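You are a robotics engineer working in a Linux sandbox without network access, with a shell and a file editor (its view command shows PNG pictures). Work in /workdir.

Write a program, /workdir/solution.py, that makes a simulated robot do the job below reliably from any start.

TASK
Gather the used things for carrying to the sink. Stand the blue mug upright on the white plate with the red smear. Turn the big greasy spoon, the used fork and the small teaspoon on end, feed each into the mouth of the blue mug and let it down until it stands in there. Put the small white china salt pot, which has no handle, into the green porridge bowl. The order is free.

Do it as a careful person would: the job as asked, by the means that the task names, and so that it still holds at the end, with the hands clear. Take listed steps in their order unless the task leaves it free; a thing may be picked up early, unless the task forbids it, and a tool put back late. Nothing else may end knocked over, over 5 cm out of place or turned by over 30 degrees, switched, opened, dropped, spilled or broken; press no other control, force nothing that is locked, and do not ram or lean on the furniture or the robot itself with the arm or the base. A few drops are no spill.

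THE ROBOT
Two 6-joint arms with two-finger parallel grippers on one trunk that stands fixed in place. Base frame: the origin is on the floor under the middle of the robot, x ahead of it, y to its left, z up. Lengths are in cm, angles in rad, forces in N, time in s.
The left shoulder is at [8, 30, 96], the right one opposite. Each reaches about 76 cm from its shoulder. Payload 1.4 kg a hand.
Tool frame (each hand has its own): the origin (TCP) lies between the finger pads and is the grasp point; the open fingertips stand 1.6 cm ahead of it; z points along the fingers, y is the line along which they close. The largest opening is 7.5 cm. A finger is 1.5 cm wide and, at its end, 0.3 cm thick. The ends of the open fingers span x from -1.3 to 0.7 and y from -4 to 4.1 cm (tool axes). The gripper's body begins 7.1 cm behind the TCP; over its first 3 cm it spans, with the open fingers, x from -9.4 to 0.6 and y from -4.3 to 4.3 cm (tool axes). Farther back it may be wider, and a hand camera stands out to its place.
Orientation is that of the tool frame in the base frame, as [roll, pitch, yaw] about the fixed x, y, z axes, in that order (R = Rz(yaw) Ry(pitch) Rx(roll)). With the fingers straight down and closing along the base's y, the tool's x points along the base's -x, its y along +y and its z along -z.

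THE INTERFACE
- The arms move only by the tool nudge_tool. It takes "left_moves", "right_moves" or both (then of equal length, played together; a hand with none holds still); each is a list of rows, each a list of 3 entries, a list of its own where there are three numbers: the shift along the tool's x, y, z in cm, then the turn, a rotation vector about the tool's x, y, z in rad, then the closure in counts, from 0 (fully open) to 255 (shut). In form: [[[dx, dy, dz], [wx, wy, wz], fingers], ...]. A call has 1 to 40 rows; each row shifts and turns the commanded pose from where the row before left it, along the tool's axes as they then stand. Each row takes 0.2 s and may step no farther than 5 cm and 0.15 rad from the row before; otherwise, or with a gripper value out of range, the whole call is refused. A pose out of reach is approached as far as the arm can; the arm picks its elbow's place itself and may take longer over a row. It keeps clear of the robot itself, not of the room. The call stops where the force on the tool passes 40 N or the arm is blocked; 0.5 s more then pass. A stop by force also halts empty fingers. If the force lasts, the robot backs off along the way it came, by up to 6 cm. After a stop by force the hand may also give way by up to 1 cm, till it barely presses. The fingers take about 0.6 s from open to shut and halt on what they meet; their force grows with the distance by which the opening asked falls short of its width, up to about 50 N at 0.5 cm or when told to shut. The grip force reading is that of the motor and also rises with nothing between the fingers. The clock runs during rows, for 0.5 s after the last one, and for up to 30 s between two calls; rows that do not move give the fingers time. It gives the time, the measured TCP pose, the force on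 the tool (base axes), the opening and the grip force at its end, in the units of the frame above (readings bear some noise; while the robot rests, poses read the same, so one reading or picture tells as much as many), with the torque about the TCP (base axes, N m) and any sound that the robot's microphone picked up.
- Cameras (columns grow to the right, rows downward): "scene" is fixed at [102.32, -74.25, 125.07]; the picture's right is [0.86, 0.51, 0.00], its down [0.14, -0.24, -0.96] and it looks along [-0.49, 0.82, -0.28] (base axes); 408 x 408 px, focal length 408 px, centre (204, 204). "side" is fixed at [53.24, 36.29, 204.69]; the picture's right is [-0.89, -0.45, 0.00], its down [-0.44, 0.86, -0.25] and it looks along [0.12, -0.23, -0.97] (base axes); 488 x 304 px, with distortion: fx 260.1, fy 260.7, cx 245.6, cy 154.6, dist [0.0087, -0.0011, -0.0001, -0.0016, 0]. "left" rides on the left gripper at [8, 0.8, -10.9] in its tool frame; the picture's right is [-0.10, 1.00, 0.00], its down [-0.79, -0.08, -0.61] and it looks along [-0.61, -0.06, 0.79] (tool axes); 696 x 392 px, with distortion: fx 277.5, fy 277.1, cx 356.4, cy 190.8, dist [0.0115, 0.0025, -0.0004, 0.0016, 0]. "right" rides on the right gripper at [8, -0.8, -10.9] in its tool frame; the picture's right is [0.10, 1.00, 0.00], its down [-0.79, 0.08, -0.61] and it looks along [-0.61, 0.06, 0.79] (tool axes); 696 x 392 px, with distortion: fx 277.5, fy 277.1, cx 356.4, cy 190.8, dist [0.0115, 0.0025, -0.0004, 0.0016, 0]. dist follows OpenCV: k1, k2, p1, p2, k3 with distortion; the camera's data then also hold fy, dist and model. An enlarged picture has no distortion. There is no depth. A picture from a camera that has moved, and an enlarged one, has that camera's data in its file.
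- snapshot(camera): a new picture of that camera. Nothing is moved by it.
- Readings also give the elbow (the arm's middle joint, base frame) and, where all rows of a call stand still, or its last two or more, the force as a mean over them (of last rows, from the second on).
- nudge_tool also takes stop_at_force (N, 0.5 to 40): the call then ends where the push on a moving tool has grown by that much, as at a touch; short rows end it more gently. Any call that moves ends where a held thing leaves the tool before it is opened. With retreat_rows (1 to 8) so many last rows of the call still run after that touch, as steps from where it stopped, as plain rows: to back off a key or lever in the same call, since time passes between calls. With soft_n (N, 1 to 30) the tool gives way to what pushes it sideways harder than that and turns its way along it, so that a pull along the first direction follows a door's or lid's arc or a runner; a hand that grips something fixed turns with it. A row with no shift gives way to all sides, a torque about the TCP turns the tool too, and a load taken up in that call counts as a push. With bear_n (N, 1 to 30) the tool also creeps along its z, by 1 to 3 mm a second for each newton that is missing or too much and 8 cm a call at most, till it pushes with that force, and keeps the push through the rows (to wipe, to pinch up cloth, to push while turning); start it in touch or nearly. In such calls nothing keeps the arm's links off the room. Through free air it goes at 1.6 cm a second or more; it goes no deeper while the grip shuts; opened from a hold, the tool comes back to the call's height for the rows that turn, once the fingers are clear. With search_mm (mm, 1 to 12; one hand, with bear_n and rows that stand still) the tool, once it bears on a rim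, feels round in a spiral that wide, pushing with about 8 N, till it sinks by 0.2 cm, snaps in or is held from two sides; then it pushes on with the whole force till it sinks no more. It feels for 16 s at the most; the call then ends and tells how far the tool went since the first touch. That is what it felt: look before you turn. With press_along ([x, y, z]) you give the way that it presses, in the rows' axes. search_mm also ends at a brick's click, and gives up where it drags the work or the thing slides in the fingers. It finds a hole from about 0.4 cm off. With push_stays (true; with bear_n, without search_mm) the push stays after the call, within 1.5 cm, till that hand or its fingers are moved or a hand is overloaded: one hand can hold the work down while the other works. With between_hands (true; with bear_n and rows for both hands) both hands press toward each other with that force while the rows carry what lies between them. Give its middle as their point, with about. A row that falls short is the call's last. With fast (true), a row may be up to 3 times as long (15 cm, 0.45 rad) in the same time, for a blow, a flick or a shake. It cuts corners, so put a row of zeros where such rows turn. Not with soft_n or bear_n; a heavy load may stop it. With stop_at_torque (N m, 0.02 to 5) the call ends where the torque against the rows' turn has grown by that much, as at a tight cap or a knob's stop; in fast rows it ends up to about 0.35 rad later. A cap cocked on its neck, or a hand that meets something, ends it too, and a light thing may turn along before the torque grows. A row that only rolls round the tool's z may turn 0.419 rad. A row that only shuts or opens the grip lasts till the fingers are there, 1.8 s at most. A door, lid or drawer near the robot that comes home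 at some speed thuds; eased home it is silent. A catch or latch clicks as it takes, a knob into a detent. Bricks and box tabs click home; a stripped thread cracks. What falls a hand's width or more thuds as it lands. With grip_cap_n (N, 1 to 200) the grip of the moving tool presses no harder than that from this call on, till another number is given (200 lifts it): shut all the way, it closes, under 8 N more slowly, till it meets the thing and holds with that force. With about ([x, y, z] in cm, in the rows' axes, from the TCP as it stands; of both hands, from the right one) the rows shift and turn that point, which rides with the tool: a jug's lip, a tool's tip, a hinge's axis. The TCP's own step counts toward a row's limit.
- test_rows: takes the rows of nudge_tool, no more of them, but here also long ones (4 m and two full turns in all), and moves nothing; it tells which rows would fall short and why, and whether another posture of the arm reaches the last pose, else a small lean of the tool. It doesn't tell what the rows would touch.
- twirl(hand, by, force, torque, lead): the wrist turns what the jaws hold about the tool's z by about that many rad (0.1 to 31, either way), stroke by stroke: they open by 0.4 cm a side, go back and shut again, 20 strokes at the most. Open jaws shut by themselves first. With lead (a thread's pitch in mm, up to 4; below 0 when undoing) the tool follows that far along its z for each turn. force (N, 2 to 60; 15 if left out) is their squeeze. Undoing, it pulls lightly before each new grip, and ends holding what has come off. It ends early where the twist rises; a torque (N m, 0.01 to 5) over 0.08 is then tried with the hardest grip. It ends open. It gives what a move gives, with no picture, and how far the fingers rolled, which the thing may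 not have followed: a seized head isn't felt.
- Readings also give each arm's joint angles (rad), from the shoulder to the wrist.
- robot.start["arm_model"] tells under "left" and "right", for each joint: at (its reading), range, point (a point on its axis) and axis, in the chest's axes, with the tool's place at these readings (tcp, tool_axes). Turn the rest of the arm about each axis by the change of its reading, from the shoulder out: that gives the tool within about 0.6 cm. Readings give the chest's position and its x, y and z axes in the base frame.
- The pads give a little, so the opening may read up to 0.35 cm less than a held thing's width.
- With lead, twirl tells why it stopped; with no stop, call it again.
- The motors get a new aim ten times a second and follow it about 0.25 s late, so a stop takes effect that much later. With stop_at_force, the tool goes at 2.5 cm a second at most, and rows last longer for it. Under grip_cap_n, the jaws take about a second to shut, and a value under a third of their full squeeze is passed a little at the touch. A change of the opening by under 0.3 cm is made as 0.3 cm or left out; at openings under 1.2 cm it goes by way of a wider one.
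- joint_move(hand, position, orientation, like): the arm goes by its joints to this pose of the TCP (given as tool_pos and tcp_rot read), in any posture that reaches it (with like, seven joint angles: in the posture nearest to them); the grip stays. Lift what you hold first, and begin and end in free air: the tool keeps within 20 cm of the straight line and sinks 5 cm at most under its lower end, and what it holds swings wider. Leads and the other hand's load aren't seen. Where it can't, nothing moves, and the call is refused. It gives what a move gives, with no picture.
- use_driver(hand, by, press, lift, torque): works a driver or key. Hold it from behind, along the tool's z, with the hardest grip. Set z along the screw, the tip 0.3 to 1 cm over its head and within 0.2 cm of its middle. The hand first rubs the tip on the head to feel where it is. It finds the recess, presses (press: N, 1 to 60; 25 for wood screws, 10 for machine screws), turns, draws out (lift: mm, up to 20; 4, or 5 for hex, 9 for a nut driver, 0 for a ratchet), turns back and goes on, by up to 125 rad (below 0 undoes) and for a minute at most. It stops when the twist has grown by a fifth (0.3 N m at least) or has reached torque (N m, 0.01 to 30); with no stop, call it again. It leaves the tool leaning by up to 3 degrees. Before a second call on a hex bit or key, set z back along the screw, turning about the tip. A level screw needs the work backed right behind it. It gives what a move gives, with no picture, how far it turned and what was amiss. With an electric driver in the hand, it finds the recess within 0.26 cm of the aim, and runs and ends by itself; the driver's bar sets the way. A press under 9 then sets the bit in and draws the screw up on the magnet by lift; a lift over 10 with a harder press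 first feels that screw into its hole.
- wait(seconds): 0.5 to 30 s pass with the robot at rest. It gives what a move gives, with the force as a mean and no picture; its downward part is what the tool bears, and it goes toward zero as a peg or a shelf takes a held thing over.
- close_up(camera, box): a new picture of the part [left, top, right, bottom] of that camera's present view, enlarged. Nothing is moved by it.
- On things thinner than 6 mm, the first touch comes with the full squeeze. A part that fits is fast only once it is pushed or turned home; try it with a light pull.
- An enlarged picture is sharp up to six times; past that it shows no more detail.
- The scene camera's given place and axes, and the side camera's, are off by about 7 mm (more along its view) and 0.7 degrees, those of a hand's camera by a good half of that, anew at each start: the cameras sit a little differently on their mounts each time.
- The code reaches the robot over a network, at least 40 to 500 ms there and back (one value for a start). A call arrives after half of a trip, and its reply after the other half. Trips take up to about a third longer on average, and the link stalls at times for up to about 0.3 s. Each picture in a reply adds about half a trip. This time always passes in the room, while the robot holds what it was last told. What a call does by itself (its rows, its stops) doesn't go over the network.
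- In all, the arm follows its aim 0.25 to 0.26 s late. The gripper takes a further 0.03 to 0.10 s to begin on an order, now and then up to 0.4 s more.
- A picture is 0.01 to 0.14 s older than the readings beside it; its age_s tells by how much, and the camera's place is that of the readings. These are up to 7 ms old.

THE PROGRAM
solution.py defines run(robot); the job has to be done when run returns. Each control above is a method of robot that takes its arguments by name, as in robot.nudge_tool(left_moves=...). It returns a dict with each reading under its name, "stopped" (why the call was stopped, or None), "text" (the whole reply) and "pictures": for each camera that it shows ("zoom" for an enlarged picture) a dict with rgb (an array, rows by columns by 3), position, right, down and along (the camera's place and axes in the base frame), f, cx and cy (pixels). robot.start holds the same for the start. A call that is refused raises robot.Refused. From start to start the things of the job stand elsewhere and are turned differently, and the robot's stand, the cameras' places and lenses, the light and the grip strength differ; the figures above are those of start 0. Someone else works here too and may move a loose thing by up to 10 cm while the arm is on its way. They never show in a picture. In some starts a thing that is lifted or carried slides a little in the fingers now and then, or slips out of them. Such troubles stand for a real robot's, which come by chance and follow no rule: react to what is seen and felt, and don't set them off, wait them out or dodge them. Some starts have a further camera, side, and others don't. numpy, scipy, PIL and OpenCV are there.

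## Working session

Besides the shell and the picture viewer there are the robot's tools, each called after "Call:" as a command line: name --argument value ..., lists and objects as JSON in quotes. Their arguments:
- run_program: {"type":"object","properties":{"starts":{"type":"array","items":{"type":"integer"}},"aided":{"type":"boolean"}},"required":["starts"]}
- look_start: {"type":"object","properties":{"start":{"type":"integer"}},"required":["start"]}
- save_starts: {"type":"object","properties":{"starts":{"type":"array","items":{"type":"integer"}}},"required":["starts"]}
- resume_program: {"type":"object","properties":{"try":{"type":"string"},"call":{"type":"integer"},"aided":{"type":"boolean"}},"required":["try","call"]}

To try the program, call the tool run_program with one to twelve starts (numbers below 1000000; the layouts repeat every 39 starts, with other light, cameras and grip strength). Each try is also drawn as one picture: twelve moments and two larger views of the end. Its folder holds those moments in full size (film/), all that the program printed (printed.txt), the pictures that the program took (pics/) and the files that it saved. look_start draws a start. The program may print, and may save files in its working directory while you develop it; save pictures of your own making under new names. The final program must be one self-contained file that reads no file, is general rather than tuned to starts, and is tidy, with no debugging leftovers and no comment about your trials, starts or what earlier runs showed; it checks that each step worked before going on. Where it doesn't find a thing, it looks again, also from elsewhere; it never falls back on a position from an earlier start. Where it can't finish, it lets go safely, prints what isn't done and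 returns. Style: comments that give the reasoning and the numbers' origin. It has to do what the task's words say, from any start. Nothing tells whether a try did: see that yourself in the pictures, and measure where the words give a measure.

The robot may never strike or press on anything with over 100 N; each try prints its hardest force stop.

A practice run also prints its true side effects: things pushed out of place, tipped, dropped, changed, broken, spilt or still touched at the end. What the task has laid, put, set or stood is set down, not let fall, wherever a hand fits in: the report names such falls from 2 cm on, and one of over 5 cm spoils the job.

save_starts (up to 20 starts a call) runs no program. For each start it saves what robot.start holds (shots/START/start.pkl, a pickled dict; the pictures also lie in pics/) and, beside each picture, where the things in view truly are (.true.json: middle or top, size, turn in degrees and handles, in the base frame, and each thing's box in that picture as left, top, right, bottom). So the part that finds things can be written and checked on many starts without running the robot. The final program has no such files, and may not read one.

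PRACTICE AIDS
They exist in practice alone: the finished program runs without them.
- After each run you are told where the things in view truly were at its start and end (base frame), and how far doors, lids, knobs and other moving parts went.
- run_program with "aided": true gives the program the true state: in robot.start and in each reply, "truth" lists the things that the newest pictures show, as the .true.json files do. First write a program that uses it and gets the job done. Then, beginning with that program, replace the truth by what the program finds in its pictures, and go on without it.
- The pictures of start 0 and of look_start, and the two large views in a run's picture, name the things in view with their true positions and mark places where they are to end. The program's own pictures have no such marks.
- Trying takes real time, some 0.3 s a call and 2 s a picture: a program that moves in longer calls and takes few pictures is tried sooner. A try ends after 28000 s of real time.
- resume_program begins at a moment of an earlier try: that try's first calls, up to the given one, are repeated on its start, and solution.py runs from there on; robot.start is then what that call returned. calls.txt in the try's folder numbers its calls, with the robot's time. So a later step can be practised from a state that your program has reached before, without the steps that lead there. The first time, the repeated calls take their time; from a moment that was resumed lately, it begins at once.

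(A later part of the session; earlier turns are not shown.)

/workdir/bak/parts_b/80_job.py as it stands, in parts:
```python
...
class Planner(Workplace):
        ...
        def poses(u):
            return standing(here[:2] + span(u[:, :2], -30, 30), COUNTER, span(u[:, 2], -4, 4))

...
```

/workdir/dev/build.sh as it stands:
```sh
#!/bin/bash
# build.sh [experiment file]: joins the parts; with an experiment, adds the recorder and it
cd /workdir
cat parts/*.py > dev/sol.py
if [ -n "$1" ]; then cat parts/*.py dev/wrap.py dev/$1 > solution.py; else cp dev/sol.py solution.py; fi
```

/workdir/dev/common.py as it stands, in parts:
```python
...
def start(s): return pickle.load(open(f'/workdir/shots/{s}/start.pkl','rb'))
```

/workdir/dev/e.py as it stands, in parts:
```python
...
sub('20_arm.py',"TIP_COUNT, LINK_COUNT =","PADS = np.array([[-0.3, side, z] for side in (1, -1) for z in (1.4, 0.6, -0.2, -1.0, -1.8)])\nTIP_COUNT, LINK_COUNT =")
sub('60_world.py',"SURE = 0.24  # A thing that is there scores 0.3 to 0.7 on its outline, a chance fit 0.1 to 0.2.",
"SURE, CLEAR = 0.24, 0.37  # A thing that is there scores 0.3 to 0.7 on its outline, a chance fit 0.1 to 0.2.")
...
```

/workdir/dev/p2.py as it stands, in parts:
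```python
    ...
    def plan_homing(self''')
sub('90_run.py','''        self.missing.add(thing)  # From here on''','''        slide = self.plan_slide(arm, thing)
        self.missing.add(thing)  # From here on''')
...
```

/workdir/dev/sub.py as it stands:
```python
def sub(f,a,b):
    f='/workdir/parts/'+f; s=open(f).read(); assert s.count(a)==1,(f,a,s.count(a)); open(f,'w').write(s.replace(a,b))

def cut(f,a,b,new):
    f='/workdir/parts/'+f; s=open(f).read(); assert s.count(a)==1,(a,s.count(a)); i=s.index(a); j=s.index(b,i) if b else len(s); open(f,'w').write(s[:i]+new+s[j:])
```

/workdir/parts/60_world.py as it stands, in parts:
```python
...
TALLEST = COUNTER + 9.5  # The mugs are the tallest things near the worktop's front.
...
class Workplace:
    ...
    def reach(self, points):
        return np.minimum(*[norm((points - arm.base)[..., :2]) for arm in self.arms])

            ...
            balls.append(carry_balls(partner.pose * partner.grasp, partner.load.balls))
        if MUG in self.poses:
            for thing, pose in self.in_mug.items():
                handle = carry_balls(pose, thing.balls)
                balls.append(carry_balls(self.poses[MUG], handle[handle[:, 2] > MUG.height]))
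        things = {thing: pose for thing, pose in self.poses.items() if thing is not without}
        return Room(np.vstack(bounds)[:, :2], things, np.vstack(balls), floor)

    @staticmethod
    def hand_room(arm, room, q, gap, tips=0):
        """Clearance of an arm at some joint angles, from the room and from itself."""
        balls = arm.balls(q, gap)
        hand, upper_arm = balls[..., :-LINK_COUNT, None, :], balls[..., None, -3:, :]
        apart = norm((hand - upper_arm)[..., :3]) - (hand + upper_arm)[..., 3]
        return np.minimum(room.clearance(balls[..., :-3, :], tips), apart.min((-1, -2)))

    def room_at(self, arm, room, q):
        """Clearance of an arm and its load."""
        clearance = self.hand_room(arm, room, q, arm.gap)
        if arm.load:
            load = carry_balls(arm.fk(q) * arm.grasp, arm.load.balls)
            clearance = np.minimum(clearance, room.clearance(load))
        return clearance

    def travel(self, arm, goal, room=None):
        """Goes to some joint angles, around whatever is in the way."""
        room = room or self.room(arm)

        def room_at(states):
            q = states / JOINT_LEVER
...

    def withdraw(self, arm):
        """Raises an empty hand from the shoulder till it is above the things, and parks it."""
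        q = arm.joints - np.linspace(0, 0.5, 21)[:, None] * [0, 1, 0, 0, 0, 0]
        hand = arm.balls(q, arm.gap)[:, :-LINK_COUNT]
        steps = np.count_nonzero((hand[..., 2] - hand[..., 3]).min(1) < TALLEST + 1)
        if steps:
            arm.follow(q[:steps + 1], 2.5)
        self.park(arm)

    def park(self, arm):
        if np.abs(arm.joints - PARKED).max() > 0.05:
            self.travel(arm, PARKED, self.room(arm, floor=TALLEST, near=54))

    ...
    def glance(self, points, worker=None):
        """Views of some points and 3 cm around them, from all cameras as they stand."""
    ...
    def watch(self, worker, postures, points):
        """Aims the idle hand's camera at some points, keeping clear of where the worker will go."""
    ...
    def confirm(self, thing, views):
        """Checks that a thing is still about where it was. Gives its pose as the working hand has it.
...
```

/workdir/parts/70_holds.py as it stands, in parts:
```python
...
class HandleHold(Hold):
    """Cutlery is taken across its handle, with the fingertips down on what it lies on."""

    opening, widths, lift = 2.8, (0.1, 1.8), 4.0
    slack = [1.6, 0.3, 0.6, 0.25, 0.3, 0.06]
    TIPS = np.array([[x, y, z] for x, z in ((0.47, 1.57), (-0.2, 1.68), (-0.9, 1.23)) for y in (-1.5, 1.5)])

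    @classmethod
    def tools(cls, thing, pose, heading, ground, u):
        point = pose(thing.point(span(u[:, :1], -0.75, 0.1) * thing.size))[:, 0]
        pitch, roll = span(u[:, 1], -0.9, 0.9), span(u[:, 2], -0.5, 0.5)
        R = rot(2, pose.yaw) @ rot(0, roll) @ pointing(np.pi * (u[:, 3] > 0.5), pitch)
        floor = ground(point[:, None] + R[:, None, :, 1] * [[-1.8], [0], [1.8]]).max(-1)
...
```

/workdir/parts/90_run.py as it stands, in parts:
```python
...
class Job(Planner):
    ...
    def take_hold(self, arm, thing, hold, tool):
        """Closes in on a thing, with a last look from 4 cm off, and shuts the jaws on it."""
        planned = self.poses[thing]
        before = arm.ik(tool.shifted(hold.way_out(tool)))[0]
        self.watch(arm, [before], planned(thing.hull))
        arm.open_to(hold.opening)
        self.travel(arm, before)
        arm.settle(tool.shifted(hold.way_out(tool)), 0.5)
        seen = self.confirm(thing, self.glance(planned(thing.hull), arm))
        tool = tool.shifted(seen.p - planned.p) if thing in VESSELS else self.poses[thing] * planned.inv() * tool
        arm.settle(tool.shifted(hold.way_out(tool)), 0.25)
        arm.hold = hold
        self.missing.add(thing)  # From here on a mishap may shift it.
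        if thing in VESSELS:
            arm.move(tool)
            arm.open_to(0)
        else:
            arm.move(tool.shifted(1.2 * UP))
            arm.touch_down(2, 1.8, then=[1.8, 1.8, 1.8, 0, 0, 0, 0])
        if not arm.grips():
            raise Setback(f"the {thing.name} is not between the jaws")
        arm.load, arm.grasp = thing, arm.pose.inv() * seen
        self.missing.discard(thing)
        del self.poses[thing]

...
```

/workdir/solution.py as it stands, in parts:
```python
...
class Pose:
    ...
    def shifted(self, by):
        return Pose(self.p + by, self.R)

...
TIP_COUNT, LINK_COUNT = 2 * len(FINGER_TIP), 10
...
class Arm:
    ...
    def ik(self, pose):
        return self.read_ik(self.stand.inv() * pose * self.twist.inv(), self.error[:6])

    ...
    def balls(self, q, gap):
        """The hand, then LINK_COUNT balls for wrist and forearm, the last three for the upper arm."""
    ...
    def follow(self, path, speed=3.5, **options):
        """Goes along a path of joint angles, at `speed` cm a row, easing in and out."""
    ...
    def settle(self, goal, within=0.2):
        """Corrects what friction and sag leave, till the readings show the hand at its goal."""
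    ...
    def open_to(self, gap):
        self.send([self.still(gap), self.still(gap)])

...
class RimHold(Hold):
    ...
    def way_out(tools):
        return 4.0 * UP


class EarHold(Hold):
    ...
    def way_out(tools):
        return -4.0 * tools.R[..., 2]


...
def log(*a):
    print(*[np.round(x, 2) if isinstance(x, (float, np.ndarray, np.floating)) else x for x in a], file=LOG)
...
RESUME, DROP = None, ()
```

Call:
save_starts --starts '[1000,5003,20011,99999,123456,500001,777777,999998,314,2718]'

```text
shots/1000: start.pkl, pics/000_scene.true.json, pics/000_right.true.json, pics/000_left.true.json, pics/000_side.true.json
shots/5003: start.pkl, pics/000_scene.true.json, pics/000_right.true.json, pics/000_left.true.json, pics/000_side.true.json
shots/20011: start.pkl, pics/000_scene.true.json, pics/000_right.true.json, pics/000_left.true.json, pics/000_side.true.json
shots/99999: start.pkl, pics/000_scene.true.json, pics/000_right.true.json, pics/000_left.true.json, pics/000_side.true.json
shots/123456: start.pkl, pics/000_scene.true.json, pics/000_right.true.json, pics/000_left.true.json, pics/000_side.true.json
shots/500001: start.pkl, pics/000_scene.true.json, pics/000_right.true.json, pics/000_left.true.json, pics/000_side.true.json
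shots/777777: start.pkl, pics/000_scene.true.json, pics/000_right.true.json, pics/000_left.true.json, pics/000_side.true.json
shots/999998: start.pkl, pics/000_scene.true.json, pics/000_right.true.json, pics/000_left.true.json, pics/000_side.true.json
shots/314: start.pkl, pics/000_scene.true.json, pics/000_right.true.json, pics/000_left.true.json, pics/000_side.true.json
shots/2718: start.pkl, pics/000_scene.true.json, pics/000_right.true.json, pics/000_left.true.json, pics/000_side.true.json
```

```bash
cd /workdir && sed -i 's/slack = \[1.6, 0.3, 0.6, 0.25, 0.3, 0.06\]/slack = [1.6, 0.3, 0.6, 0.15, 0.3, 0.06]/' parts/70_holds.py; cat dev/moved.py; for s in 1000 5003 20011 99999 123456 500001 777777 999998 314 2718; do echo $s $(ls shots/$s/pics | grep png); done
```

```text
"""when things truly moved, and how near the arms' read poses were"""
from rp import *
d=sys.argv[1]; S,tape=load(d); last={}; lo,hi=(int(x) for x in sys.argv[2:4]) if len(sys.argv)>3 else (0,9999)
for i,(name,k,r) in enumerate(tape):
    n=i+1+S.get('offset',0)
    for t in r.get('truth') or []:
        if 'centre' not in t or t['name'] not in NAMES.values() and 'brush' not in t['name']: continue
        o=last.get(t['name'])
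        if o and lo<=n<=hi and (norm(np.subtract(o['centre'],t['centre']))>0.5): print(n,name,[x for x in k if x!='box'],t['name'],o['centre'],o['yaw'],'->',t['centre'],t['yaw'],t['tilt'],'L',r.get('left_tool_pos'),'R',r.get('right_tool_pos'))
        last[t['name']]=t
1000 000_left.png 000_right.png 000_scene.png 000_side.png
5003 000_left.png 000_right.png 000_scene.png 000_side.png
20011 000_left.png 000_right.png 000_scene.png 000_side.png
99999 000_left.png 000_right.png 000_scene.png 000_side.png
123456 000_left.png 000_right.png 000_scene.png 000_side.png
500001 000_left.png 000_right.png 000_scene.png 000_side.png
777777 000_left.png 000_right.png 000_scene.png 000_side.png
999998 000_left.png 000_right.png 000_scene.png 000_side.png
314 000_left.png 000_right.png 000_scene.png 000_side.png
2718 000_left.png 000_right.png 000_scene.png 000_side.png
```

```bash
cd /workdir && python3 - <<'EOF'
import sys; sys.path.insert(0,'dev')
from sub import *
cut('60_world.py','    def withdraw(','    def park(','''    @staticmethod
    def rising(arm, q):
        """The way on which the shoulder raises the hand till it is above all things. It never lacks reach."""
        way = q - np.linspace(0, 0.5, 21)[:, None] * [0, 1, 0, 0, 0, 0]
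        hand = arm.balls(way, arm.gap)[:, :-LINK_COUNT]
        return way[:1 + np.count_nonzero((hand[..., 2] - hand[..., 3]).min(1) < TALLEST + 1)]

    def withdraw(self, arm):
        way = self.rising(arm, arm.joints)
        if len(way) > 1:
            arm.follow(way, 2.5)
        self.park(arm)

''')
cut('90_run.py','''        """Closes in on a thing''','''        arm.settle(tool.shifted(hold.way_out(tool)), 0.5)''','''        """Closes in on a thing and shuts the jaws on it.

        It may have been moved meanwhile, so there is a look from a safe height, and a last one
        from 4 cm off.
        """
        planned = self.poses[thing]
        before = arm.ik(tool.shifted(hold.way_out(tool)))[0]
        arm.open_to(hold.opening)
        rising = self.rising(arm, before)
        self.watch(arm, [rising[-1], before], planned(thing.hull))
        if len(rising) > 2:
            self.travel(arm, rising[-1])
            self.confirm(thing, self.glance(planned(thing.hull)))
        self.travel(arm, before)
''')
EOF
cat > dev/exp7.py <<'EOF'
log(os.getcwd())
def run(robot, f=run):
    global DROP
    if int(robot.start['pictures']['scene']['rgb'].sum()) % 2: DROP = ('side',)
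    log('DROP', DROP); f(robot)
EOF
dev/build.sh exp7.py; sed -n '/def take_hold/,/def pick_up/p' solution.py
```

```text
    def take_hold(self, arm, thing, hold, tool):
        """Closes in on a thing and shuts the jaws on it.

        It may have been moved meanwhile, so there is a look from a safe height, and a last one
        from 4 cm off.
        """
        planned = self.poses[thing]
        before = arm.ik(tool.shifted(hold.way_out(tool)))[0]
        arm.open_to(hold.opening)
        rising = self.rising(arm, before)
        self.watch(arm, [rising[-1], before], planned(thing.hull))
        if len(rising) > 2:
            self.travel(arm, rising[-1])
            self.confirm(thing, self.glance(planned(thing.hull)))
        self.travel(arm, before)
        arm.settle(tool.shifted(hold.way_out(tool)), 0.5)
        seen = self.confirm(thing, self.glance(planned(thing.hull), arm))
        tool = tool.shifted(seen.p - planned.p) if thing in VESSELS else self.poses[thing] * planned.inv() * tool
        arm.settle(tool.shifted(hold.way_out(tool)), 0.25)
        arm.hold = hold
        self.missing.add(thing)  # From here on a mishap may shift it.
        if thing in VESSELS:
            arm.move(tool)
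            arm.open_to(0)
        else:
            arm.move(tool.shifted(1.2 * UP))
            arm.touch_down(2, 1.8, then=[1.8, 1.8, 1.8, 0, 0, 0, 0])
        if not arm.grips():
            raise Setback(f"the {thing.name} is not between the jaws")
        arm.load, arm.grasp = thing, arm.pose.inv() * seen
        self.missing.discard(thing)
        del self.poses[thing]

    def pick_up(self, arm, thing, tool):
```

Call:
run_program --starts '[81,108,114,110,100,88,84,107,89,90,91,95]' --aided true

```text
start 81: the program ran to its end; ended at 3647 s after 1766 calls; force stops 0; side effects: none; picture: runs/016_start81/film.png
truly, at the start (base frame, cm): used mug middle [79.9, -17.4, 94.7], turned -17.0 degrees; used side plate middle [57.0, 15.0, 91.0], turned -90.0 degrees; greasy spoon middle [46.0, -6.0, 90.9], turned 162.0 degrees; mug dirty top [78.2, -16.9, 90.7], turned -17.0 degrees; teaspoon middle [46.6, -19.6, 90.7], turned -129.0 degrees; used fork middle [52.8, 34.7, 91.1], turned 170.0 degrees; china salt pot middle [45.2, 56.4, 93.7], turned 28.0 degrees; porridge bowl middle [73.1, 45.5, 93.4], turned 76.0 degrees; top drawer middle [62.5, -26.6, 77.4], slid to 0.0 (shut 0.0, open 42.0); dish brush middle [67.2, -40.0, 92.0], turned -86.0 degrees; right crockery cupboard door middle [42.7, 21.5, 49.0], turned to 0.0 degrees (shut 0.0, open 90.0); second drawer middle [62.4, -26.6, 60.9], slid to 0.0 (shut 0.0, open 42.0); mug of coffee middle [74.0, 26.5, 94.7], turned -120.0 degrees
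truly, at the end (base frame, cm): used mug middle [84.6, -16.3, 94.7], turned 50.0 degrees; used side plate middle [57.0, 15.0, 91.0], turned -90.0 degrees; greasy spoon middle [42.8, -1.9, 90.9], turned -89.0 degrees; mug dirty top [83.4, -17.7, 90.7], turned 50.0 degrees; teaspoon middle [49.5, -21.4, 90.7], turned -131.0 degrees; used fork middle [48.9, 32.4, 91.1], turned -141.0 degrees; china salt pot middle [50.4, 51.0, 93.5], turned -44.0 degrees; porridge bowl middle [73.1, 45.5, 93.4], turned 76.0 degrees
truly, parts that move: top drawer slides from 0 (shut) to 420 (open) mm: 0 at the start, 0 to 0 on the way, 0 at the end; right crockery cupboard door turns from 0 (shut) to 90 (open) degrees: 0 at the start, 0 to 0 on the way, 0 at the end; second drawer slides from 0 (shut) to 420 (open) mm: 0 at the start, 0 to 0 on the way, 0 at the end; kitchen scale tare button slides from 0 (shut) to 2 (open) mm: -0 at the start, -0 to -0 on the way, -0 at the end; kettle switch turns from 0 (shut) to 14 (open) degrees: 0 at the start, 0 to 0 on the way, 0 at the end; dial turns from 0 (shut) to 355 (open) degrees: 0 at the start, 0 to 0 on the way, 0 at the end; blender speed dial turns from 0 (shut) to 120 (open) degrees: 0 at the start, 0 to 0 on the way, 0 at the end; kettle lid turns from 0 (shut) to 82 (open) degrees: -0 at the start, -0 to -0 on the way, -0 at the end
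Setback: the left arm was stopped: stopped in row 8 (left hand): the held thing left the tool; the commanded pose is now the measured one.
Setback: the salt pot cannot be found.
Setback: the salt pot is not where it was.
Setback: the salt pot cannot be found.
Setback: the salt pot cannot be found.
Setback: the salt pot is not where it was.
Setback: the salt pot is not where it was.
Setback: the salt pot is not where it was.
Setback: the salt pot cannot be found.
Setback: the blue mug is not between the jaws.
Setback: the right arm was stopped: stopped in row 3 (right hand): the arm was blocked (hand on something outside); the commanded pose is now the measured one.
Setback: the right arm was stopped: stopped in row 3 (right hand): the arm was blocked (hand on something outside); the commanded pose is now the measured one.
Setback: the blue mug is not between the jaws.
Setback: the blue mug is not between the jaws.
Setback: the blue mug is not between the jaws.
Setback: no hand gets at the blue mug.
Setback: no hand gets at the blue mug.
Setback: no hand gets at the blue mug.
Setback: the big spoon is not where it was.
Setback: the big spoon is not where it was.
Setback: the right arm was stopped: stopped in row 7 (right hand): the held thing left the tool; the commanded pose is now the measured one.
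Setback: the teaspoon is not where it was.
Not done: the salt pot has not been put into the green bowl.
Not done: the blue mug has not been put on the plate.
Not done: the fork has not been put into the blue mug.
Not done: the big spoon has not been put into the blue mug.
Not done: the teaspoon has not been put into the blue mug.

start 108: the program ran to its end; ended at 509 s after 316 calls; force stops 0; side effects: none; picture: runs/016_start108/film.png
truly, at the start (base frame, cm): used mug middle [75.9, -25.7, 94.7], turned -164.0 degrees; used side plate middle [57.0, -5.0, 91.0], turned -90.0 degrees; greasy spoon middle [42.4, -18.0, 90.9], turned 82.0 degrees; mug dirty top [77.6, -25.2, 90.7], turned -164.0 degrees; teaspoon middle [48.3, -40.8, 90.7], turned 38.0 degrees; used fork middle [56.3, 17.0, 91.1], turned -87.0 degrees; china salt pot middle [46.0, 19.7, 93.7], turned 48.0 degrees; porridge bowl middle [71.8, 29.5, 93.4], turned 16.0 degrees; top drawer middle [62.5, -46.6, 77.4], slid to 0.0 (shut 0.0, open 42.0); left crockery cupboard door middle [42.7, 46.2, 49.0], turned to 0.0 degrees (shut 0.0, open 100.0)
truly, at the end (base frame, cm): used mug middle [56.7, -6.3, 95.4], turned -116.0 degrees; used side plate middle [57.0, -5.0, 91.0], turned -90.0 degrees; greasy spoon middle [60.4, -5.2, 99.2], turned 164.0 degrees; mug dirty top [57.5, -4.6, 91.3], turned -116.0 degrees; teaspoon middle [58.6, -4.2, 97.5], turned 177.0 degrees; used fork middle [59.9, -5.8, 99.4], turned 152.0 degrees; china salt pot middle [72.9, 29.6, 94.5], turned 13.0 degrees; porridge bowl middle [71.8, 29.5, 93.4], turned 16.0 degrees
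truly, parts that move: top drawer slides from 0 (shut) to 420 (open) mm: 0 at the start, 0 to 0 on the way, 0 at the end; left crockery cupboard door turns from 0 (shut) to 100 (open) degrees: 0 at the start, 0 to 0 on the way, 0 at the end; kitchen scale tare button slides from 0 (shut) to 2 (open) mm: -0 at the start, -0 to -0 on the way, -0 at the end; blender speed dial turns from 0 (shut) to 120 (open) degrees: 0 at the start, 0 to 0 on the way, 0 at the end; dial turns from 0 (shut) to 355 (open) degrees: 0 at the start, 0 to 0 on the way, 0 at the end; kettle switch turns from 0 (shut) to 14 (open) degrees: 0 at the start, 0 to 0 on the way, 0 at the end; kettle lid turns from 0 (shut) to 82 (open) degrees: -0 at the start, -0 to -0 on the way, -0 at the end; second drawer slides from 0 (shut) to 420 (open) mm: 0 at the start, 0 to 0 on the way, 0 at the end
Setback: the big spoon is not where it was.

start 114: the program ran to its end; ended at 514 s after 287 calls; force stops 0; side effects: none; picture: runs/016_start114/film.png
truly, at the start (base frame, cm): used mug middle [73.3, -34.8, 94.7], turned 132.0 degrees; used side plate middle [62.0, -10.0, 91.0], turned -90.0 degrees; greasy spoon middle [52.5, -37.3, 90.9], turned 177.0 degrees; mug dirty top [74.5, -36.1, 90.7], turned 132.0 degrees; teaspoon middle [53.1, -46.7, 90.7], turned 161.0 degrees; used fork middle [59.3, 9.5, 91.1], turned -90.0 degrees; china salt pot middle [51.3, 11.2, 93.7], turned 162.0 degrees; porridge bowl middle [80.0, 25.1, 93.4], turned -180.0 degrees; left crockery cupboard door middle [47.7, 41.2, 49.0], turned to 0.0 degrees (shut 0.0, open 100.0); top drawer middle [67.5, -51.6, 77.4], slid to 0.0 (shut 0.0, open 42.0)
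truly, at the end (base frame, cm): used mug middle [61.7, -9.7, 95.4], turned 149.0 degrees; used side plate middle [62.0, -10.0, 91.0], turned -90.0 degrees; greasy spoon middle [66.0, -11.2, 99.1], turned -180.0 degrees; mug dirty top [63.3, -10.6, 91.3], turned 149.0 degrees; teaspoon middle [64.0, -11.2, 97.7], turned -173.0 degrees; used fork middle [65.8, -9.5, 99.5], turned -144.0 degrees; china salt pot middle [79.3, 25.1, 94.5], turned -127.0 degrees; porridge bowl middle [80.0, 25.1, 93.4], turned 180.0 degrees
truly, parts that move: left crockery cupboard door turns from 0 (shut) to 100 (open) degrees: 0 at the start, 0 to 0 on the way, 0 at the end; top drawer slides from 0 (shut) to 420 (open) mm: 0 at the start, 0 to 0 on the way, 0 at the end; kitchen scale tare button slides from 0 (shut) to 2 (open) mm: -0 at the start, -0 to -0 on the way, -0 at the end; kettle switch turns from 0 (shut) to 14 (open) degrees: 0 at the start, 0 to 0 on the way, 0 at the end; dial turns from 0 (shut) to 355 (open) degrees: 0 at the start, 0 to 0 on the way, 0 at the end; blender speed dial turns from 0 (shut) to 120 (open) degrees: 0 at the start, 0 to 0 on the way, 0 at the end; kettle lid turns from 0 (shut) to 82 (open) degrees: -0 at the start, -0 to -0 on the way, -0 at the end; second drawer slides from 0 (shut) to 420 (open) mm: 0 at the start, 0 to 0 on the way, 0 at the end

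start 110: the program ran to its end; ended at 465 s after 264 calls; force stops 0; side effects: none; picture: runs/016_start110/film.png
truly, at the start (base frame, cm): used mug middle [66.8, -37.1, 94.7], turned 97.0 degrees; used side plate middle [57.0, -5.0, 91.0], turned -90.0 degrees; greasy spoon middle [52.0, -22.0, 90.9], turned -90.0 degrees; mug dirty top [67.0, -38.9, 90.7], turned 97.0 degrees; teaspoon middle [43.9, -39.7, 90.7], turned -135.0 degrees; used fork middle [52.6, 12.6, 91.1], turned -179.0 degrees; china salt pot middle [42.2, 25.3, 93.7], turned -162.0 degrees; porridge bowl middle [78.4, 24.0, 93.4], turned 94.0 degrees; top drawer middle [62.5, -46.6, 77.4], slid to 0.0 (shut 0.0, open 42.0); left crockery cupboard door middle [42.7, 46.2, 49.0], turned to 0.0 degrees (shut 0.0, open 100.0)
truly, at the end (base frame, cm): used mug middle [56.6, -2.9, 95.4], turned 122.0 degrees; used side plate middle [57.0, -5.0, 91.0], turned -90.0 degrees; greasy spoon middle [60.5, -4.5, 99.2], turned 172.0 degrees; mug dirty top [57.6, -4.5, 91.3], turned 122.0 degrees; teaspoon middle [58.6, -3.8, 97.5], turned -175.0 degrees; used fork middle [60.1, -5.2, 99.4], turned 162.0 degrees; china salt pot middle [77.7, 23.7, 94.5], turned -137.0 degrees; porridge bowl middle [78.4, 24.0, 93.4], turned 94.0 degrees
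truly, parts that move: top drawer slides from 0 (shut) to 420 (open) mm: 0 at the start, 0 to 0 on the way, 0 at the end; left crockery cupboard door turns from 0 (shut) to 100 (open) degrees: 0 at the start, 0 to 0 on the way, 0 at the end; blender speed dial turns from 0 (shut) to 120 (open) degrees: 0 at the start, 0 to 0 on the way, 0 at the end; dial turns from 0 (shut) to 355 (open) degrees: 0 at the start, 0 to 0 on the way, 0 at the end; kitchen scale tare button slides from 0 (shut) to 2 (open) mm: -0 at the start, -0 to -0 on the way, -0 at the end; kettle switch turns from 0 (shut) to 14 (open) degrees: 0 at the start, 0 to 0 on the way, 0 at the end; second drawer slides from 0 (shut) to 420 (open) mm: 0 at the start, 0 to 0 on the way, 0 at the end; kettle lid turns from 0 (shut) to 82 (open) degrees: -0 at the start, -0 to -0 on the way, -0 at the end

start 100: the program ran to its end; ended at 4266 s after 1924 calls; force stops 0; side effects: mug dirty tipped; picture: runs/016_start100/film.png
truly, at the start (base frame, cm): used mug middle [34.1, -78.2, 94.7], turned 112.0 degrees; used side plate middle [43.8, -43.8, 91.0], turned -135.0 degrees; greasy spoon middle [34.4, -59.9, 90.9], turned 133.0 degrees; mug dirty top [34.8, -79.9, 90.7], turned 112.0 degrees; teaspoon middle [14.5, -57.6, 90.7], turned 53.0 degrees; used fork middle [53.7, -19.9, 91.1], turned 106.0 degrees; china salt pot middle [62.2, -4.3, 93.7], turned -130.0 degrees; porridge bowl middle [78.3, -34.9, 93.4], turned -165.0 degrees; top drawer middle [18.3, -77.1, 77.4], slid to 0.0 (shut 0.0, open 42.0); dish brush middle [12.2, -89.9, 92.0], turned -131.0 degrees
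truly, at the end (base frame, cm): used mug middle [37.4, -46.8, 94.5], turned 159.0 degrees; used side plate middle [43.8, -43.8, 91.0], turned -135.0 degrees; greasy spoon middle [29.0, -62.3, 90.9], turned -129.0 degrees; mug dirty top [40.6, -43.8, 94.3], turned 159.0 degrees; teaspoon middle [14.5, -57.6, 90.7], turned 53.0 degrees; used fork middle [36.5, -53.8, 92.7], turned 70.0 degrees; china salt pot middle [78.0, -34.9, 94.5], turned -112.0 degrees; porridge bowl middle [78.3, -34.9, 93.4], turned -165.0 degrees
truly, parts that move: top drawer slides from 0 (shut) to 420 (open) mm: 0 at the start, 0 to 0 on the way, 0 at the end; dial turns from 0 (shut) to 355 (open) degrees: 0 at the start, 0 to 0 on the way, 0 at the end; kettle switch turns from 0 (shut) to 14 (open) degrees: 0 at the start, 0 to 0 on the way, 0 at the end; kettle lid turns from 0 (shut) to 82 (open) degrees: -0 at the start, -0 to -0 on the way, -0 at the end; kitchen scale tare button slides from 0 (shut) to 2 (open) mm: -0 at the start, -0 to -0 on the way, -0 at the end; blender speed dial turns from 0 (shut) to 120 (open) degrees: 0 at the start, 0 to 0 on the way, 0 at the end; second drawer slides from 0 (shut) to 420 (open) mm: 0 at the start, 0 to 0 on the way, 0 at the end; spray bottle trigger turns from 0 (shut) to 20 (open) degrees: -0 at the start, -0 to -0 on the way, -0 at the end
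Setback: the blue mug is not where it was.
Setback: the blue mug cannot be found.
Setback: the blue mug cannot be found.
Setback: the blue mug cannot be found.
Setback: the blue mug cannot be found.
Setback: the blue mug cannot be found.
Setback: the blue mug cannot be found.
Setback: the blue mug cannot be found.
Setback: the blue mug cannot be found.
Setback: the blue mug cannot be found.
Setback: the blue mug cannot be found.
Setback: the blue mug cannot be found.
Setback: the blue mug cannot be found.
Setback: the blue mug cannot be found.
Setback: the blue mug cannot be found.
Setback: the blue mug cannot be found.
Setback: the blue mug cannot be found.
Setback: the blue mug cannot be found.
Setback: the blue mug cannot be found.
Setback: the blue mug cannot be found.
Setback: the blue mug cannot be found.
Setback: the blue mug cannot be found.
Setback: the blue mug cannot be found.
Setback: the blue mug cannot be found.
Setback: the blue mug cannot be found.
Not done: the blue mug has not been put on the plate.
Not done: the big spoon has not been put into the blue mug.
Not done: the teaspoon has not been put into the blue mug.

start 88: the program ran to its end; ended at 785 s after 332 calls; force stops 0; side effects: none; picture: runs/016_start88/film.png
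truly, at the start (base frame, cm): used mug middle [65.8, -23.9, 94.7], turned 110.0 degrees; used side plate middle [47.3, 6.8, 91.0], turned -171.0 degrees; greasy spoon middle [46.5, -16.6, 90.9], turned 94.0 degrees; mug dirty top [66.4, -25.6, 90.7], turned 110.0 degrees; teaspoon middle [55.8, -14.2, 90.7], turned -92.0 degrees; used fork middle [54.3, 29.5, 91.1], turned -90.0 degrees; china salt pot middle [45.5, 50.9, 93.7], turned -58.0 degrees; porridge bowl middle [70.4, 40.5, 93.4], turned 144.0 degrees; top drawer middle [62.5, -31.6, 77.4], slid to 0.0 (shut 0.0, open 42.0); dish brush middle [67.2, -45.0, 92.0], turned -86.0 degrees; second drawer middle [62.4, -31.6, 60.9], slid to 0.0 (shut 0.0, open 42.0); right crockery cupboard door middle [42.7, 16.5, 49.0], turned to 0.0 degrees (shut 0.0, open 90.0)
truly, at the end (base frame, cm): used mug middle [47.1, 8.9, 95.4], turned 132.0 degrees; used side plate middle [47.3, 6.8, 91.0], turned -171.0 degrees; greasy spoon middle [50.9, 8.7, 99.2], turned -164.0 degrees; mug dirty top [48.3, 7.6, 91.3], turned 132.0 degrees; teaspoon middle [48.9, 8.2, 97.7], turned -158.0 degrees; used fork middle [50.9, 7.7, 99.4], turned -173.0 degrees; china salt pot middle [70.7, 41.3, 94.5], turned -113.0 degrees; porridge bowl middle [70.4, 40.5, 93.4], turned 144.0 degrees
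truly, parts that move: top drawer slides from 0 (shut) to 420 (open) mm: 0 at the start, 0 to 0 on the way, 0 at the end; second drawer slides from 0 (shut) to 420 (open) mm: 0 at the start, 0 to 0 on the way, 0 at the end; right crockery cupboard door turns from 0 (shut) to 90 (open) degrees: 0 at the start, 0 to 0 on the way, 0 at the end; kitchen scale tare button slides from 0 (shut) to 2 (open) mm: -0 at the start, -0 to -0 on the way, -0 at the end; blender speed dial turns from 0 (shut) to 120 (open) degrees: 0 at the start, 0 to 0 on the way, 0 at the end; dial turns from 0 (shut) to 355 (open) degrees: 0 at the start, 0 to 0 on the way, 0 at the end; kettle lid turns from 0 (shut) to 82 (open) degrees: -0 at the start, -0 to -0 on the way, -0 at the end; kettle switch turns from 0 (shut) to 14 (open) degrees: 0 at the start, 0 to 0 on the way, 0 at the end
Setback: the left arm was stopped: stopped in row 8 (left hand): the held thing left the tool; the commanded pose is now the measured one.
Setback: the left arm cannot reach along its way.
Setback: the left arm cannot reach along its way.
Setback: the left arm cannot reach along its way.
Setback: the left arm cannot reach along its way.

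start 84: the program ran to its end; ended at 483 s after 286 calls; force stops 0; side effects: none; picture: runs/016_start84/film.png
truly, at the start (base frame, cm): used mug middle [65.9, -27.3, 94.7], turned -135.0 degrees; used side plate middle [54.5, 1.9, 91.0], turned -169.0 degrees; greasy spoon middle [47.0, -24.0, 90.9], turned 95.0 degrees; mug dirty top [67.2, -26.0, 90.7], turned -135.0 degrees; teaspoon middle [55.3, -22.5, 90.7], turned 87.0 degrees; used fork middle [51.0, 24.4, 91.1], turned 2.0 degrees; china salt pot middle [47.6, 42.6, 93.7], turned -151.0 degrees; porridge bowl middle [68.5, 35.8, 93.4], turned -6.0 degrees; top drawer middle [62.5, -36.6, 77.4], slid to 0.0 (shut 0.0, open 42.0); second drawer middle [62.4, -36.6, 60.9], slid to 0.0 (shut 0.0, open 42.0); dish brush middle [67.2, -50.0, 92.0], turned -86.0 degrees
truly, at the end (base frame, cm): used mug middle [55.0, 0.6, 95.4], turned -96.0 degrees; used side plate middle [54.5, 1.9, 91.0], turned -169.0 degrees; greasy spoon middle [58.2, 2.3, 99.2], turned 168.0 degrees; mug dirty top [55.2, 2.4, 91.3], turned -96.0 degrees; teaspoon middle [56.3, 3.2, 97.7], turned 180.0 degrees; used fork middle [57.1, 0.6, 99.4], turned 137.0 degrees; china salt pot middle [69.4, 35.7, 94.5], turned -161.0 degrees; porridge bowl middle [68.5, 35.8, 93.4], turned -6.0 degrees
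truly, parts that move: top drawer slides from 0 (shut) to 420 (open) mm: 0 at the start, 0 to 0 on the way, 0 at the end; second drawer slides from 0 (shut) to 420 (open) mm: 0 at the start, 0 to 0 on the way, 0 at the end; kitchen scale tare button slides from 0 (shut) to 2 (open) mm: -0 at the start, -0 to -0 on the way, -0 at the end; blender speed dial turns from 0 (shut) to 120 (open) degrees: 0 at the start, 0 to 0 on the way, 0 at the end; dial turns from 0 (shut) to 355 (open) degrees: 0 at the start, 0 to 0 on the way, 0 at the end; kettle switch turns from 0 (shut) to 14 (open) degrees: 0 at the start, 0 to 0 on the way, 0 at the end; kettle lid turns from 0 (shut) to 82 (open) degrees: -0 at the start, -0 to -0 on the way, -0 at the end

start 107: the program did not end by itself; ended at 388 s after 174 calls; force stops 0; side effects: fork used is still touched; picture: runs/016_start107/film.png
truly, at the start (base frame, cm): used mug middle [65.3, -31.2, 94.7], turned 127.0 degrees; used side plate middle [52.0, 0.0, 91.0], turned -90.0 degrees; greasy spoon middle [36.2, -14.3, 90.9], turned 99.0 degrees; mug dirty top [66.4, -32.6, 90.7], turned 127.0 degrees; teaspoon middle [44.1, -32.1, 90.7], turned 13.0 degrees; used fork middle [50.7, 13.2, 91.1], turned 2.0 degrees; china salt pot middle [41.0, 21.9, 93.7], turned 142.0 degrees; porridge bowl middle [67.9, 33.3, 93.4], turned 47.0 degrees; top drawer middle [57.5, -41.6, 77.4], slid to 0.0 (shut 0.0, open 42.0); second drawer middle [57.4, -41.6, 60.9], slid to 0.0 (shut 0.0, open 42.0); left crockery cupboard door middle [37.7, 51.2, 49.0], turned to 0.0 degrees (shut 0.0, open 100.0)
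truly, at the end (base frame, cm): used mug middle [51.1, 1.6, 95.4], turned 145.0 degrees; used side plate middle [52.0, 0.0, 91.0], turned -90.0 degrees; greasy spoon middle [36.2, -14.3, 90.9], turned 99.0 degrees; mug dirty top [52.6, 0.6, 91.3], turned 145.0 degrees; teaspoon middle [44.1, -32.1, 90.7], turned 13.0 degrees; used fork middle [45.6, 17.1, 94.6], turned 3.0 degrees; china salt pot middle [68.2, 33.2, 94.5], turned 134.0 degrees; porridge bowl middle [67.9, 33.3, 93.4], turned 47.0 degrees; mug of coffee middle [69.0, 11.5, 94.7], turned -120.0 degrees; dial middle [81.0, 16.0, 94.8], turned to 0.0 degrees (shut 0.0, open 355.0); kitchen timer middle [81.0, 16.0, 91.7], turned -90.0 degrees; kitchen scale tare button middle [64.7, 52.1, 91.9], slid to -0.0 (shut 0.0, open 0.2); blender speed dial middle [83.7, 32.0, 98.5], turned to 0.0 degrees (shut 0.0, open 120.0)
truly, parts that move: top drawer slides from 0 (shut) to 420 (open) mm: 0 at the start, 0 to 0 on the way, 0 at the end; second drawer slides from 0 (shut) to 420 (open) mm: 0 at the start, 0 to 0 on the way, 0 at the end; left crockery cupboard door turns from 0 (shut) to 100 (open) degrees: 0 at the start, 0 to 0 on the way, 0 at the end; blender speed dial turns from 0 (shut) to 120 (open) degrees: 0 at the start, 0 to 0 on the way, 0 at the end; dial turns from 0 (shut) to 355 (open) degrees: 0 at the start, 0 to 0 on the way, 0 at the end; kitchen scale tare button slides from 0 (shut) to 2 (open) mm: -0 at the start, -0 to -0 on the way, -0 at the end; kettle switch turns from 0 (shut) to 14 (open) degrees: 0 at the start, 0 to 0 on the way, 0 at the end; kettle lid turns from 0 (shut) to 82 (open) degrees: -0 at the start, -0 to -0 on the way, -0 at the end
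Setback: the fork is not where it was.

start 89: the program ran to its end; ended at 477 s after 309 calls; force stops 0; side effects: none; picture: runs/016_start89/film.png
truly, at the start (base frame, cm): used mug middle [66.1, -27.8, 94.7], turned 180.0 degrees; used side plate middle [57.0, 5.0, 91.0], turned -90.0 degrees; greasy spoon middle [60.8, -10.8, 90.9], turned 169.0 degrees; mug dirty top [67.9, -27.8, 90.7], turned 180.0 degrees; teaspoon middle [47.2, -21.1, 90.7], turned 170.0 degrees; used fork middle [55.3, 33.7, 91.1], turned 82.0 degrees; china salt pot middle [45.7, 40.4, 93.7], turned 141.0 degrees; porridge bowl middle [74.2, 36.5, 93.4], turned -160.0 degrees; top drawer middle [62.5, -36.6, 77.4], slid to 0.0 (shut 0.0, open 42.0); second drawer middle [62.4, -36.6, 60.9], slid to 0.0 (shut 0.0, open 42.0); dish brush middle [67.2, -50.0, 92.0], turned -86.0 degrees
truly, at the end (base frame, cm): used mug middle [55.6, 4.4, 95.4], turned -164.0 degrees; used side plate middle [57.0, 5.0, 91.0], turned -90.0 degrees; greasy spoon middle [60.3, 5.3, 99.2], turned 173.0 degrees; mug dirty top [57.3, 4.9, 91.3], turned -164.0 degrees; teaspoon middle [58.4, 6.0, 97.7], turned -176.0 degrees; used fork middle [59.6, 3.4, 99.4], turned 143.0 degrees; china salt pot middle [75.2, 36.5, 94.5], turned -164.0 degrees; porridge bowl middle [74.2, 36.5, 93.4], turned -160.0 degrees
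truly, parts that move: top drawer slides from 0 (shut) to 420 (open) mm: 0 at the start, 0 to 0 on the way, 0 at the end; second drawer slides from 0 (shut) to 420 (open) mm: 0 at the start, 0 to 0 on the way, 0 at the end; kitchen scale tare button slides from 0 (shut) to 2 (open) mm: -0 at the start, -0 to -0 on the way, -0 at the end; blender speed dial turns from 0 (shut) to 120 (open) degrees: 0 at the start, 0 to 0 on the way, 0 at the end; dial turns from 0 (shut) to 355 (open) degrees: 0 at the start, 0 to 0 on the way, 0 at the end; kettle switch turns from 0 (shut) to 14 (open) degrees: 0 at the start, 0 to 0 on the way, 0 at the end; kettle lid turns from 0 (shut) to 82 (open) degrees: -0 at the start, -0 to -0 on the way, -0 at the end

start 90: the program ran to its end; ended at 1146 s after 558 calls; force stops 0; side effects: china salt pot was let fall 3 cm into its place; picture: runs/016_start90/film.png
truly, at the start (base frame, cm): used mug middle [70.0, 41.6, 94.7], turned -85.0 degrees; used side plate middle [40.3, 47.4, 91.0], turned -45.0 degrees; greasy spoon middle [49.5, 33.7, 90.9], turned 41.0 degrees; mug dirty top [69.9, 43.4, 90.7], turned -85.0 degrees; teaspoon middle [59.9, 18.3, 90.7], turned 121.0 degrees; used fork middle [18.0, 66.8, 91.1], turned -32.0 degrees; china salt pot middle [10.7, 57.3, 93.7], turned 20.0 degrees; porridge bowl middle [26.2, 84.4, 93.4], turned -88.0 degrees; mug of coffee middle [44.2, 67.5, 94.7], turned -75.0 degrees; dial middle [49.5, 79.2, 94.8], turned to 0.0 degrees (shut 0.0, open 355.0); kitchen timer middle [49.5, 79.2, 91.7], turned -45.0 degrees
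truly, at the end (base frame, cm): used mug middle [40.3, 45.9, 95.4], turned -105.0 degrees; used side plate middle [40.3, 47.4, 91.0], turned -45.0 degrees; greasy spoon middle [43.8, 48.5, 99.3], turned -143.0 degrees; mug dirty top [40.8, 47.7, 91.3], turned -105.0 degrees; teaspoon middle [39.9, 49.2, 97.5], turned -119.0 degrees; used fork middle [41.7, 50.4, 99.6], turned -115.0 degrees; china salt pot middle [6.8, 62.7, 93.5], turned 47.0 degrees; porridge bowl middle [26.2, 84.4, 93.4], turned -88.0 degrees; mug of coffee middle [44.2, 67.5, 94.7], turned -75.0 degrees
truly, parts that move: dial turns from 0 (shut) to 355 (open) degrees: 0 at the start, 0 to 0 on the way, 0 at the end; blender speed dial turns from 0 (shut) to 120 (open) degrees: 0 at the start, 0 to 0 on the way, 0 at the end; kitchen scale tare button slides from 0 (shut) to 2 (open) mm: -0 at the start, -0 to -0 on the way, -0 at the end; kettle switch turns from 0 (shut) to 14 (open) degrees: 0 at the start, 0 to 0 on the way, 0 at the end; kettle lid turns from 0 (shut) to 82 (open) degrees: -0 at the start, -0 to -0 on the way, -0 at the end; top drawer slides from 0 (shut) to 420 (open) mm: 0 at the start, 0 to 0 on the way, 0 at the end; second drawer slides from 0 (shut) to 420 (open) mm: 0 at the start, 0 to 0 on the way, 0 at the end
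Setback: the left arm was stopped: stopped in row 5 (left hand): the held thing left the tool; the commanded pose is now the measured one.
Setback: the salt pot is not where it was.
Setback: the salt pot is not where it was.
Setback: the salt pot is not where it was.
Setback: the salt pot is not where it was.
Setback: the salt pot is not where it was.
Setback: the salt pot is not where it was.
Setback: the salt pot is not where it was.
Setback: the salt pot is not where it was.
Setback: there is no free way.
Setback: there is no free way.
Setback: there is no free way.
Setback: there is no free way.
Setback: there is no free way.
Setback: there is no free way.
Not done: the salt pot has not been put into the green bowl.

start 91: the program ran to its end; ended at 865 s after 417 calls; force stops 0; side effects: none; picture: runs/016_start91/film.png
truly, at the start (base frame, cm): used mug middle [68.9, -19.6, 94.7], turned -135.0 degrees; used side plate middle [57.0, 0.0, 91.0], turned -90.0 degrees; greasy spoon middle [45.2, -27.2, 90.9], turned 85.0 degrees; mug dirty top [70.2, -18.3, 90.7], turned -135.0 degrees; teaspoon middle [55.8, -37.3, 90.7], turned 114.0 degrees; used fork middle [48.0, 18.5, 91.1], turned -179.0 degrees; china salt pot middle [46.1, 26.2, 93.7], turned -67.0 degrees; porridge bowl middle [67.8, 38.7, 93.4], turned 171.0 degrees; top drawer middle [62.5, -41.6, 77.4], slid to 0.0 (shut 0.0, open 42.0); second drawer middle [62.4, -41.6, 60.9], slid to 0.0 (shut 0.0, open 42.0); kitchen scale tare button middle [69.7, 52.1, 91.9], slid to -0.0 (shut 0.0, open 0.2)
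truly, at the end (base frame, cm): used mug middle [56.6, -1.1, 95.4], turned -111.0 degrees; used side plate middle [57.0, 0.0, 91.0], turned -90.0 degrees; greasy spoon middle [60.1, 1.0, 99.1], turned -176.0 degrees; mug dirty top [57.3, 0.6, 91.3], turned -111.0 degrees; teaspoon middle [57.9, -0.9, 97.7], turned 158.0 degrees; used fork middle [59.9, 0.2, 99.4], turned 174.0 degrees; china salt pot middle [68.4, 38.8, 94.5], turned -92.0 degrees; porridge bowl middle [67.8, 38.7, 93.4], turned 171.0 degrees
truly, parts that move: top drawer slides from 0 (shut) to 420 (open) mm: 0 at the start, 0 to 0 on the way, 0 at the end; second drawer slides from 0 (shut) to 420 (open) mm: 0 at the start, 0 to 0 on the way, 0 at the end; kitchen scale tare button slides from 0 (shut) to 2 (open) mm: -0 at the start, -0 to -0 on the way, -0 at the end; kettle switch turns from 0 (shut) to 14 (open) degrees: 0 at the start, 0 to 0 on the way, 0 at the end; dial turns from 0 (shut) to 355 (open) degrees: 0 at the start, 0 to 0 on the way, 0 at the end; blender speed dial turns from 0 (shut) to 120 (open) degrees: 0 at the start, 0 to 0 on the way, 0 at the end; kettle lid turns from 0 (shut) to 82 (open) degrees: -0 at the start, -0 to -0 on the way, -0 at the end
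Setback: the teaspoon is not between the jaws.
Setback: the teaspoon cannot be found.

start 95: the program ran to its end; ended at 483 s after 266 calls; force stops 0; side effects: none; picture: runs/016_start95/film.png
truly, at the start (base frame, cm): used mug middle [71.3, -31.8, 94.7], turned 155.0 degrees; used side plate middle [48.0, -7.6, 91.0], turned 8.0 degrees; greasy spoon middle [49.5, -28.3, 90.9], turned 156.0 degrees; mug dirty top [72.9, -32.6, 90.7], turned 155.0 degrees; teaspoon middle [53.7, -41.4, 90.7], turned 158.0 degrees; used fork middle [54.3, 14.5, 91.1], turned -90.0 degrees; china salt pot middle [45.3, 33.4, 93.7], turned 135.0 degrees; porridge bowl middle [72.2, 29.5, 93.4], turned 128.0 degrees; top drawer middle [62.5, -46.6, 77.4], slid to 0.0 (shut 0.0, open 42.0); kitchen scale tare button middle [69.7, 47.1, 91.9], slid to -0.0 (shut 0.0, open 0.2); left crockery cupboard door middle [42.7, 46.2, 49.0], turned to 0.0 degrees (shut 0.0, open 100.0)
truly, at the end (base frame, cm): used mug middle [47.2, -6.7, 95.4], turned 160.0 degrees; used side plate middle [48.0, -7.6, 91.0], turned 8.0 degrees; greasy spoon middle [51.6, -8.1, 99.1], turned 160.0 degrees; mug dirty top [48.9, -7.3, 91.3], turned 160.0 degrees; teaspoon middle [49.9, -6.6, 97.6], turned 179.0 degrees; used fork middle [51.0, -9.0, 99.5], turned 146.0 degrees; china salt pot middle [72.6, 29.9, 94.5], turned 178.0 degrees; porridge bowl middle [72.2, 29.5, 93.4], turned 128.0 degrees
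truly, parts that move: top drawer slides from 0 (shut) to 420 (open) mm: 0 at the start, 0 to 0 on the way, 0 at the end; kitchen scale tare button slides from 0 (shut) to 2 (open) mm: -0 at the start, -0 to -0 on the way, -0 at the end; left crockery cupboard door turns from 0 (shut) to 100 (open) degrees: 0 at the start, 0 to 0 on the way, 0 at the end; kettle switch turns from 0 (shut) to 14 (open) degrees: 0 at the start, 0 to 0 on the way, 0 at the end; dial turns from 0 (shut) to 355 (open) degrees: 0 at the start, 0 to 0 on the way, 0 at the end; blender speed dial turns from 0 (shut) to 120 (open) degrees: 0 at the start, 0 to 0 on the way, 0 at the end; kettle lid turns from 0 (shut) to 82 (open) degrees: -0 at the start, -0 to -0 on the way, -0 at the end; second drawer slides from 0 (shut) to 420 (open) mm: 0 at the start, 0 to 0 on the way, 0 at the end
```

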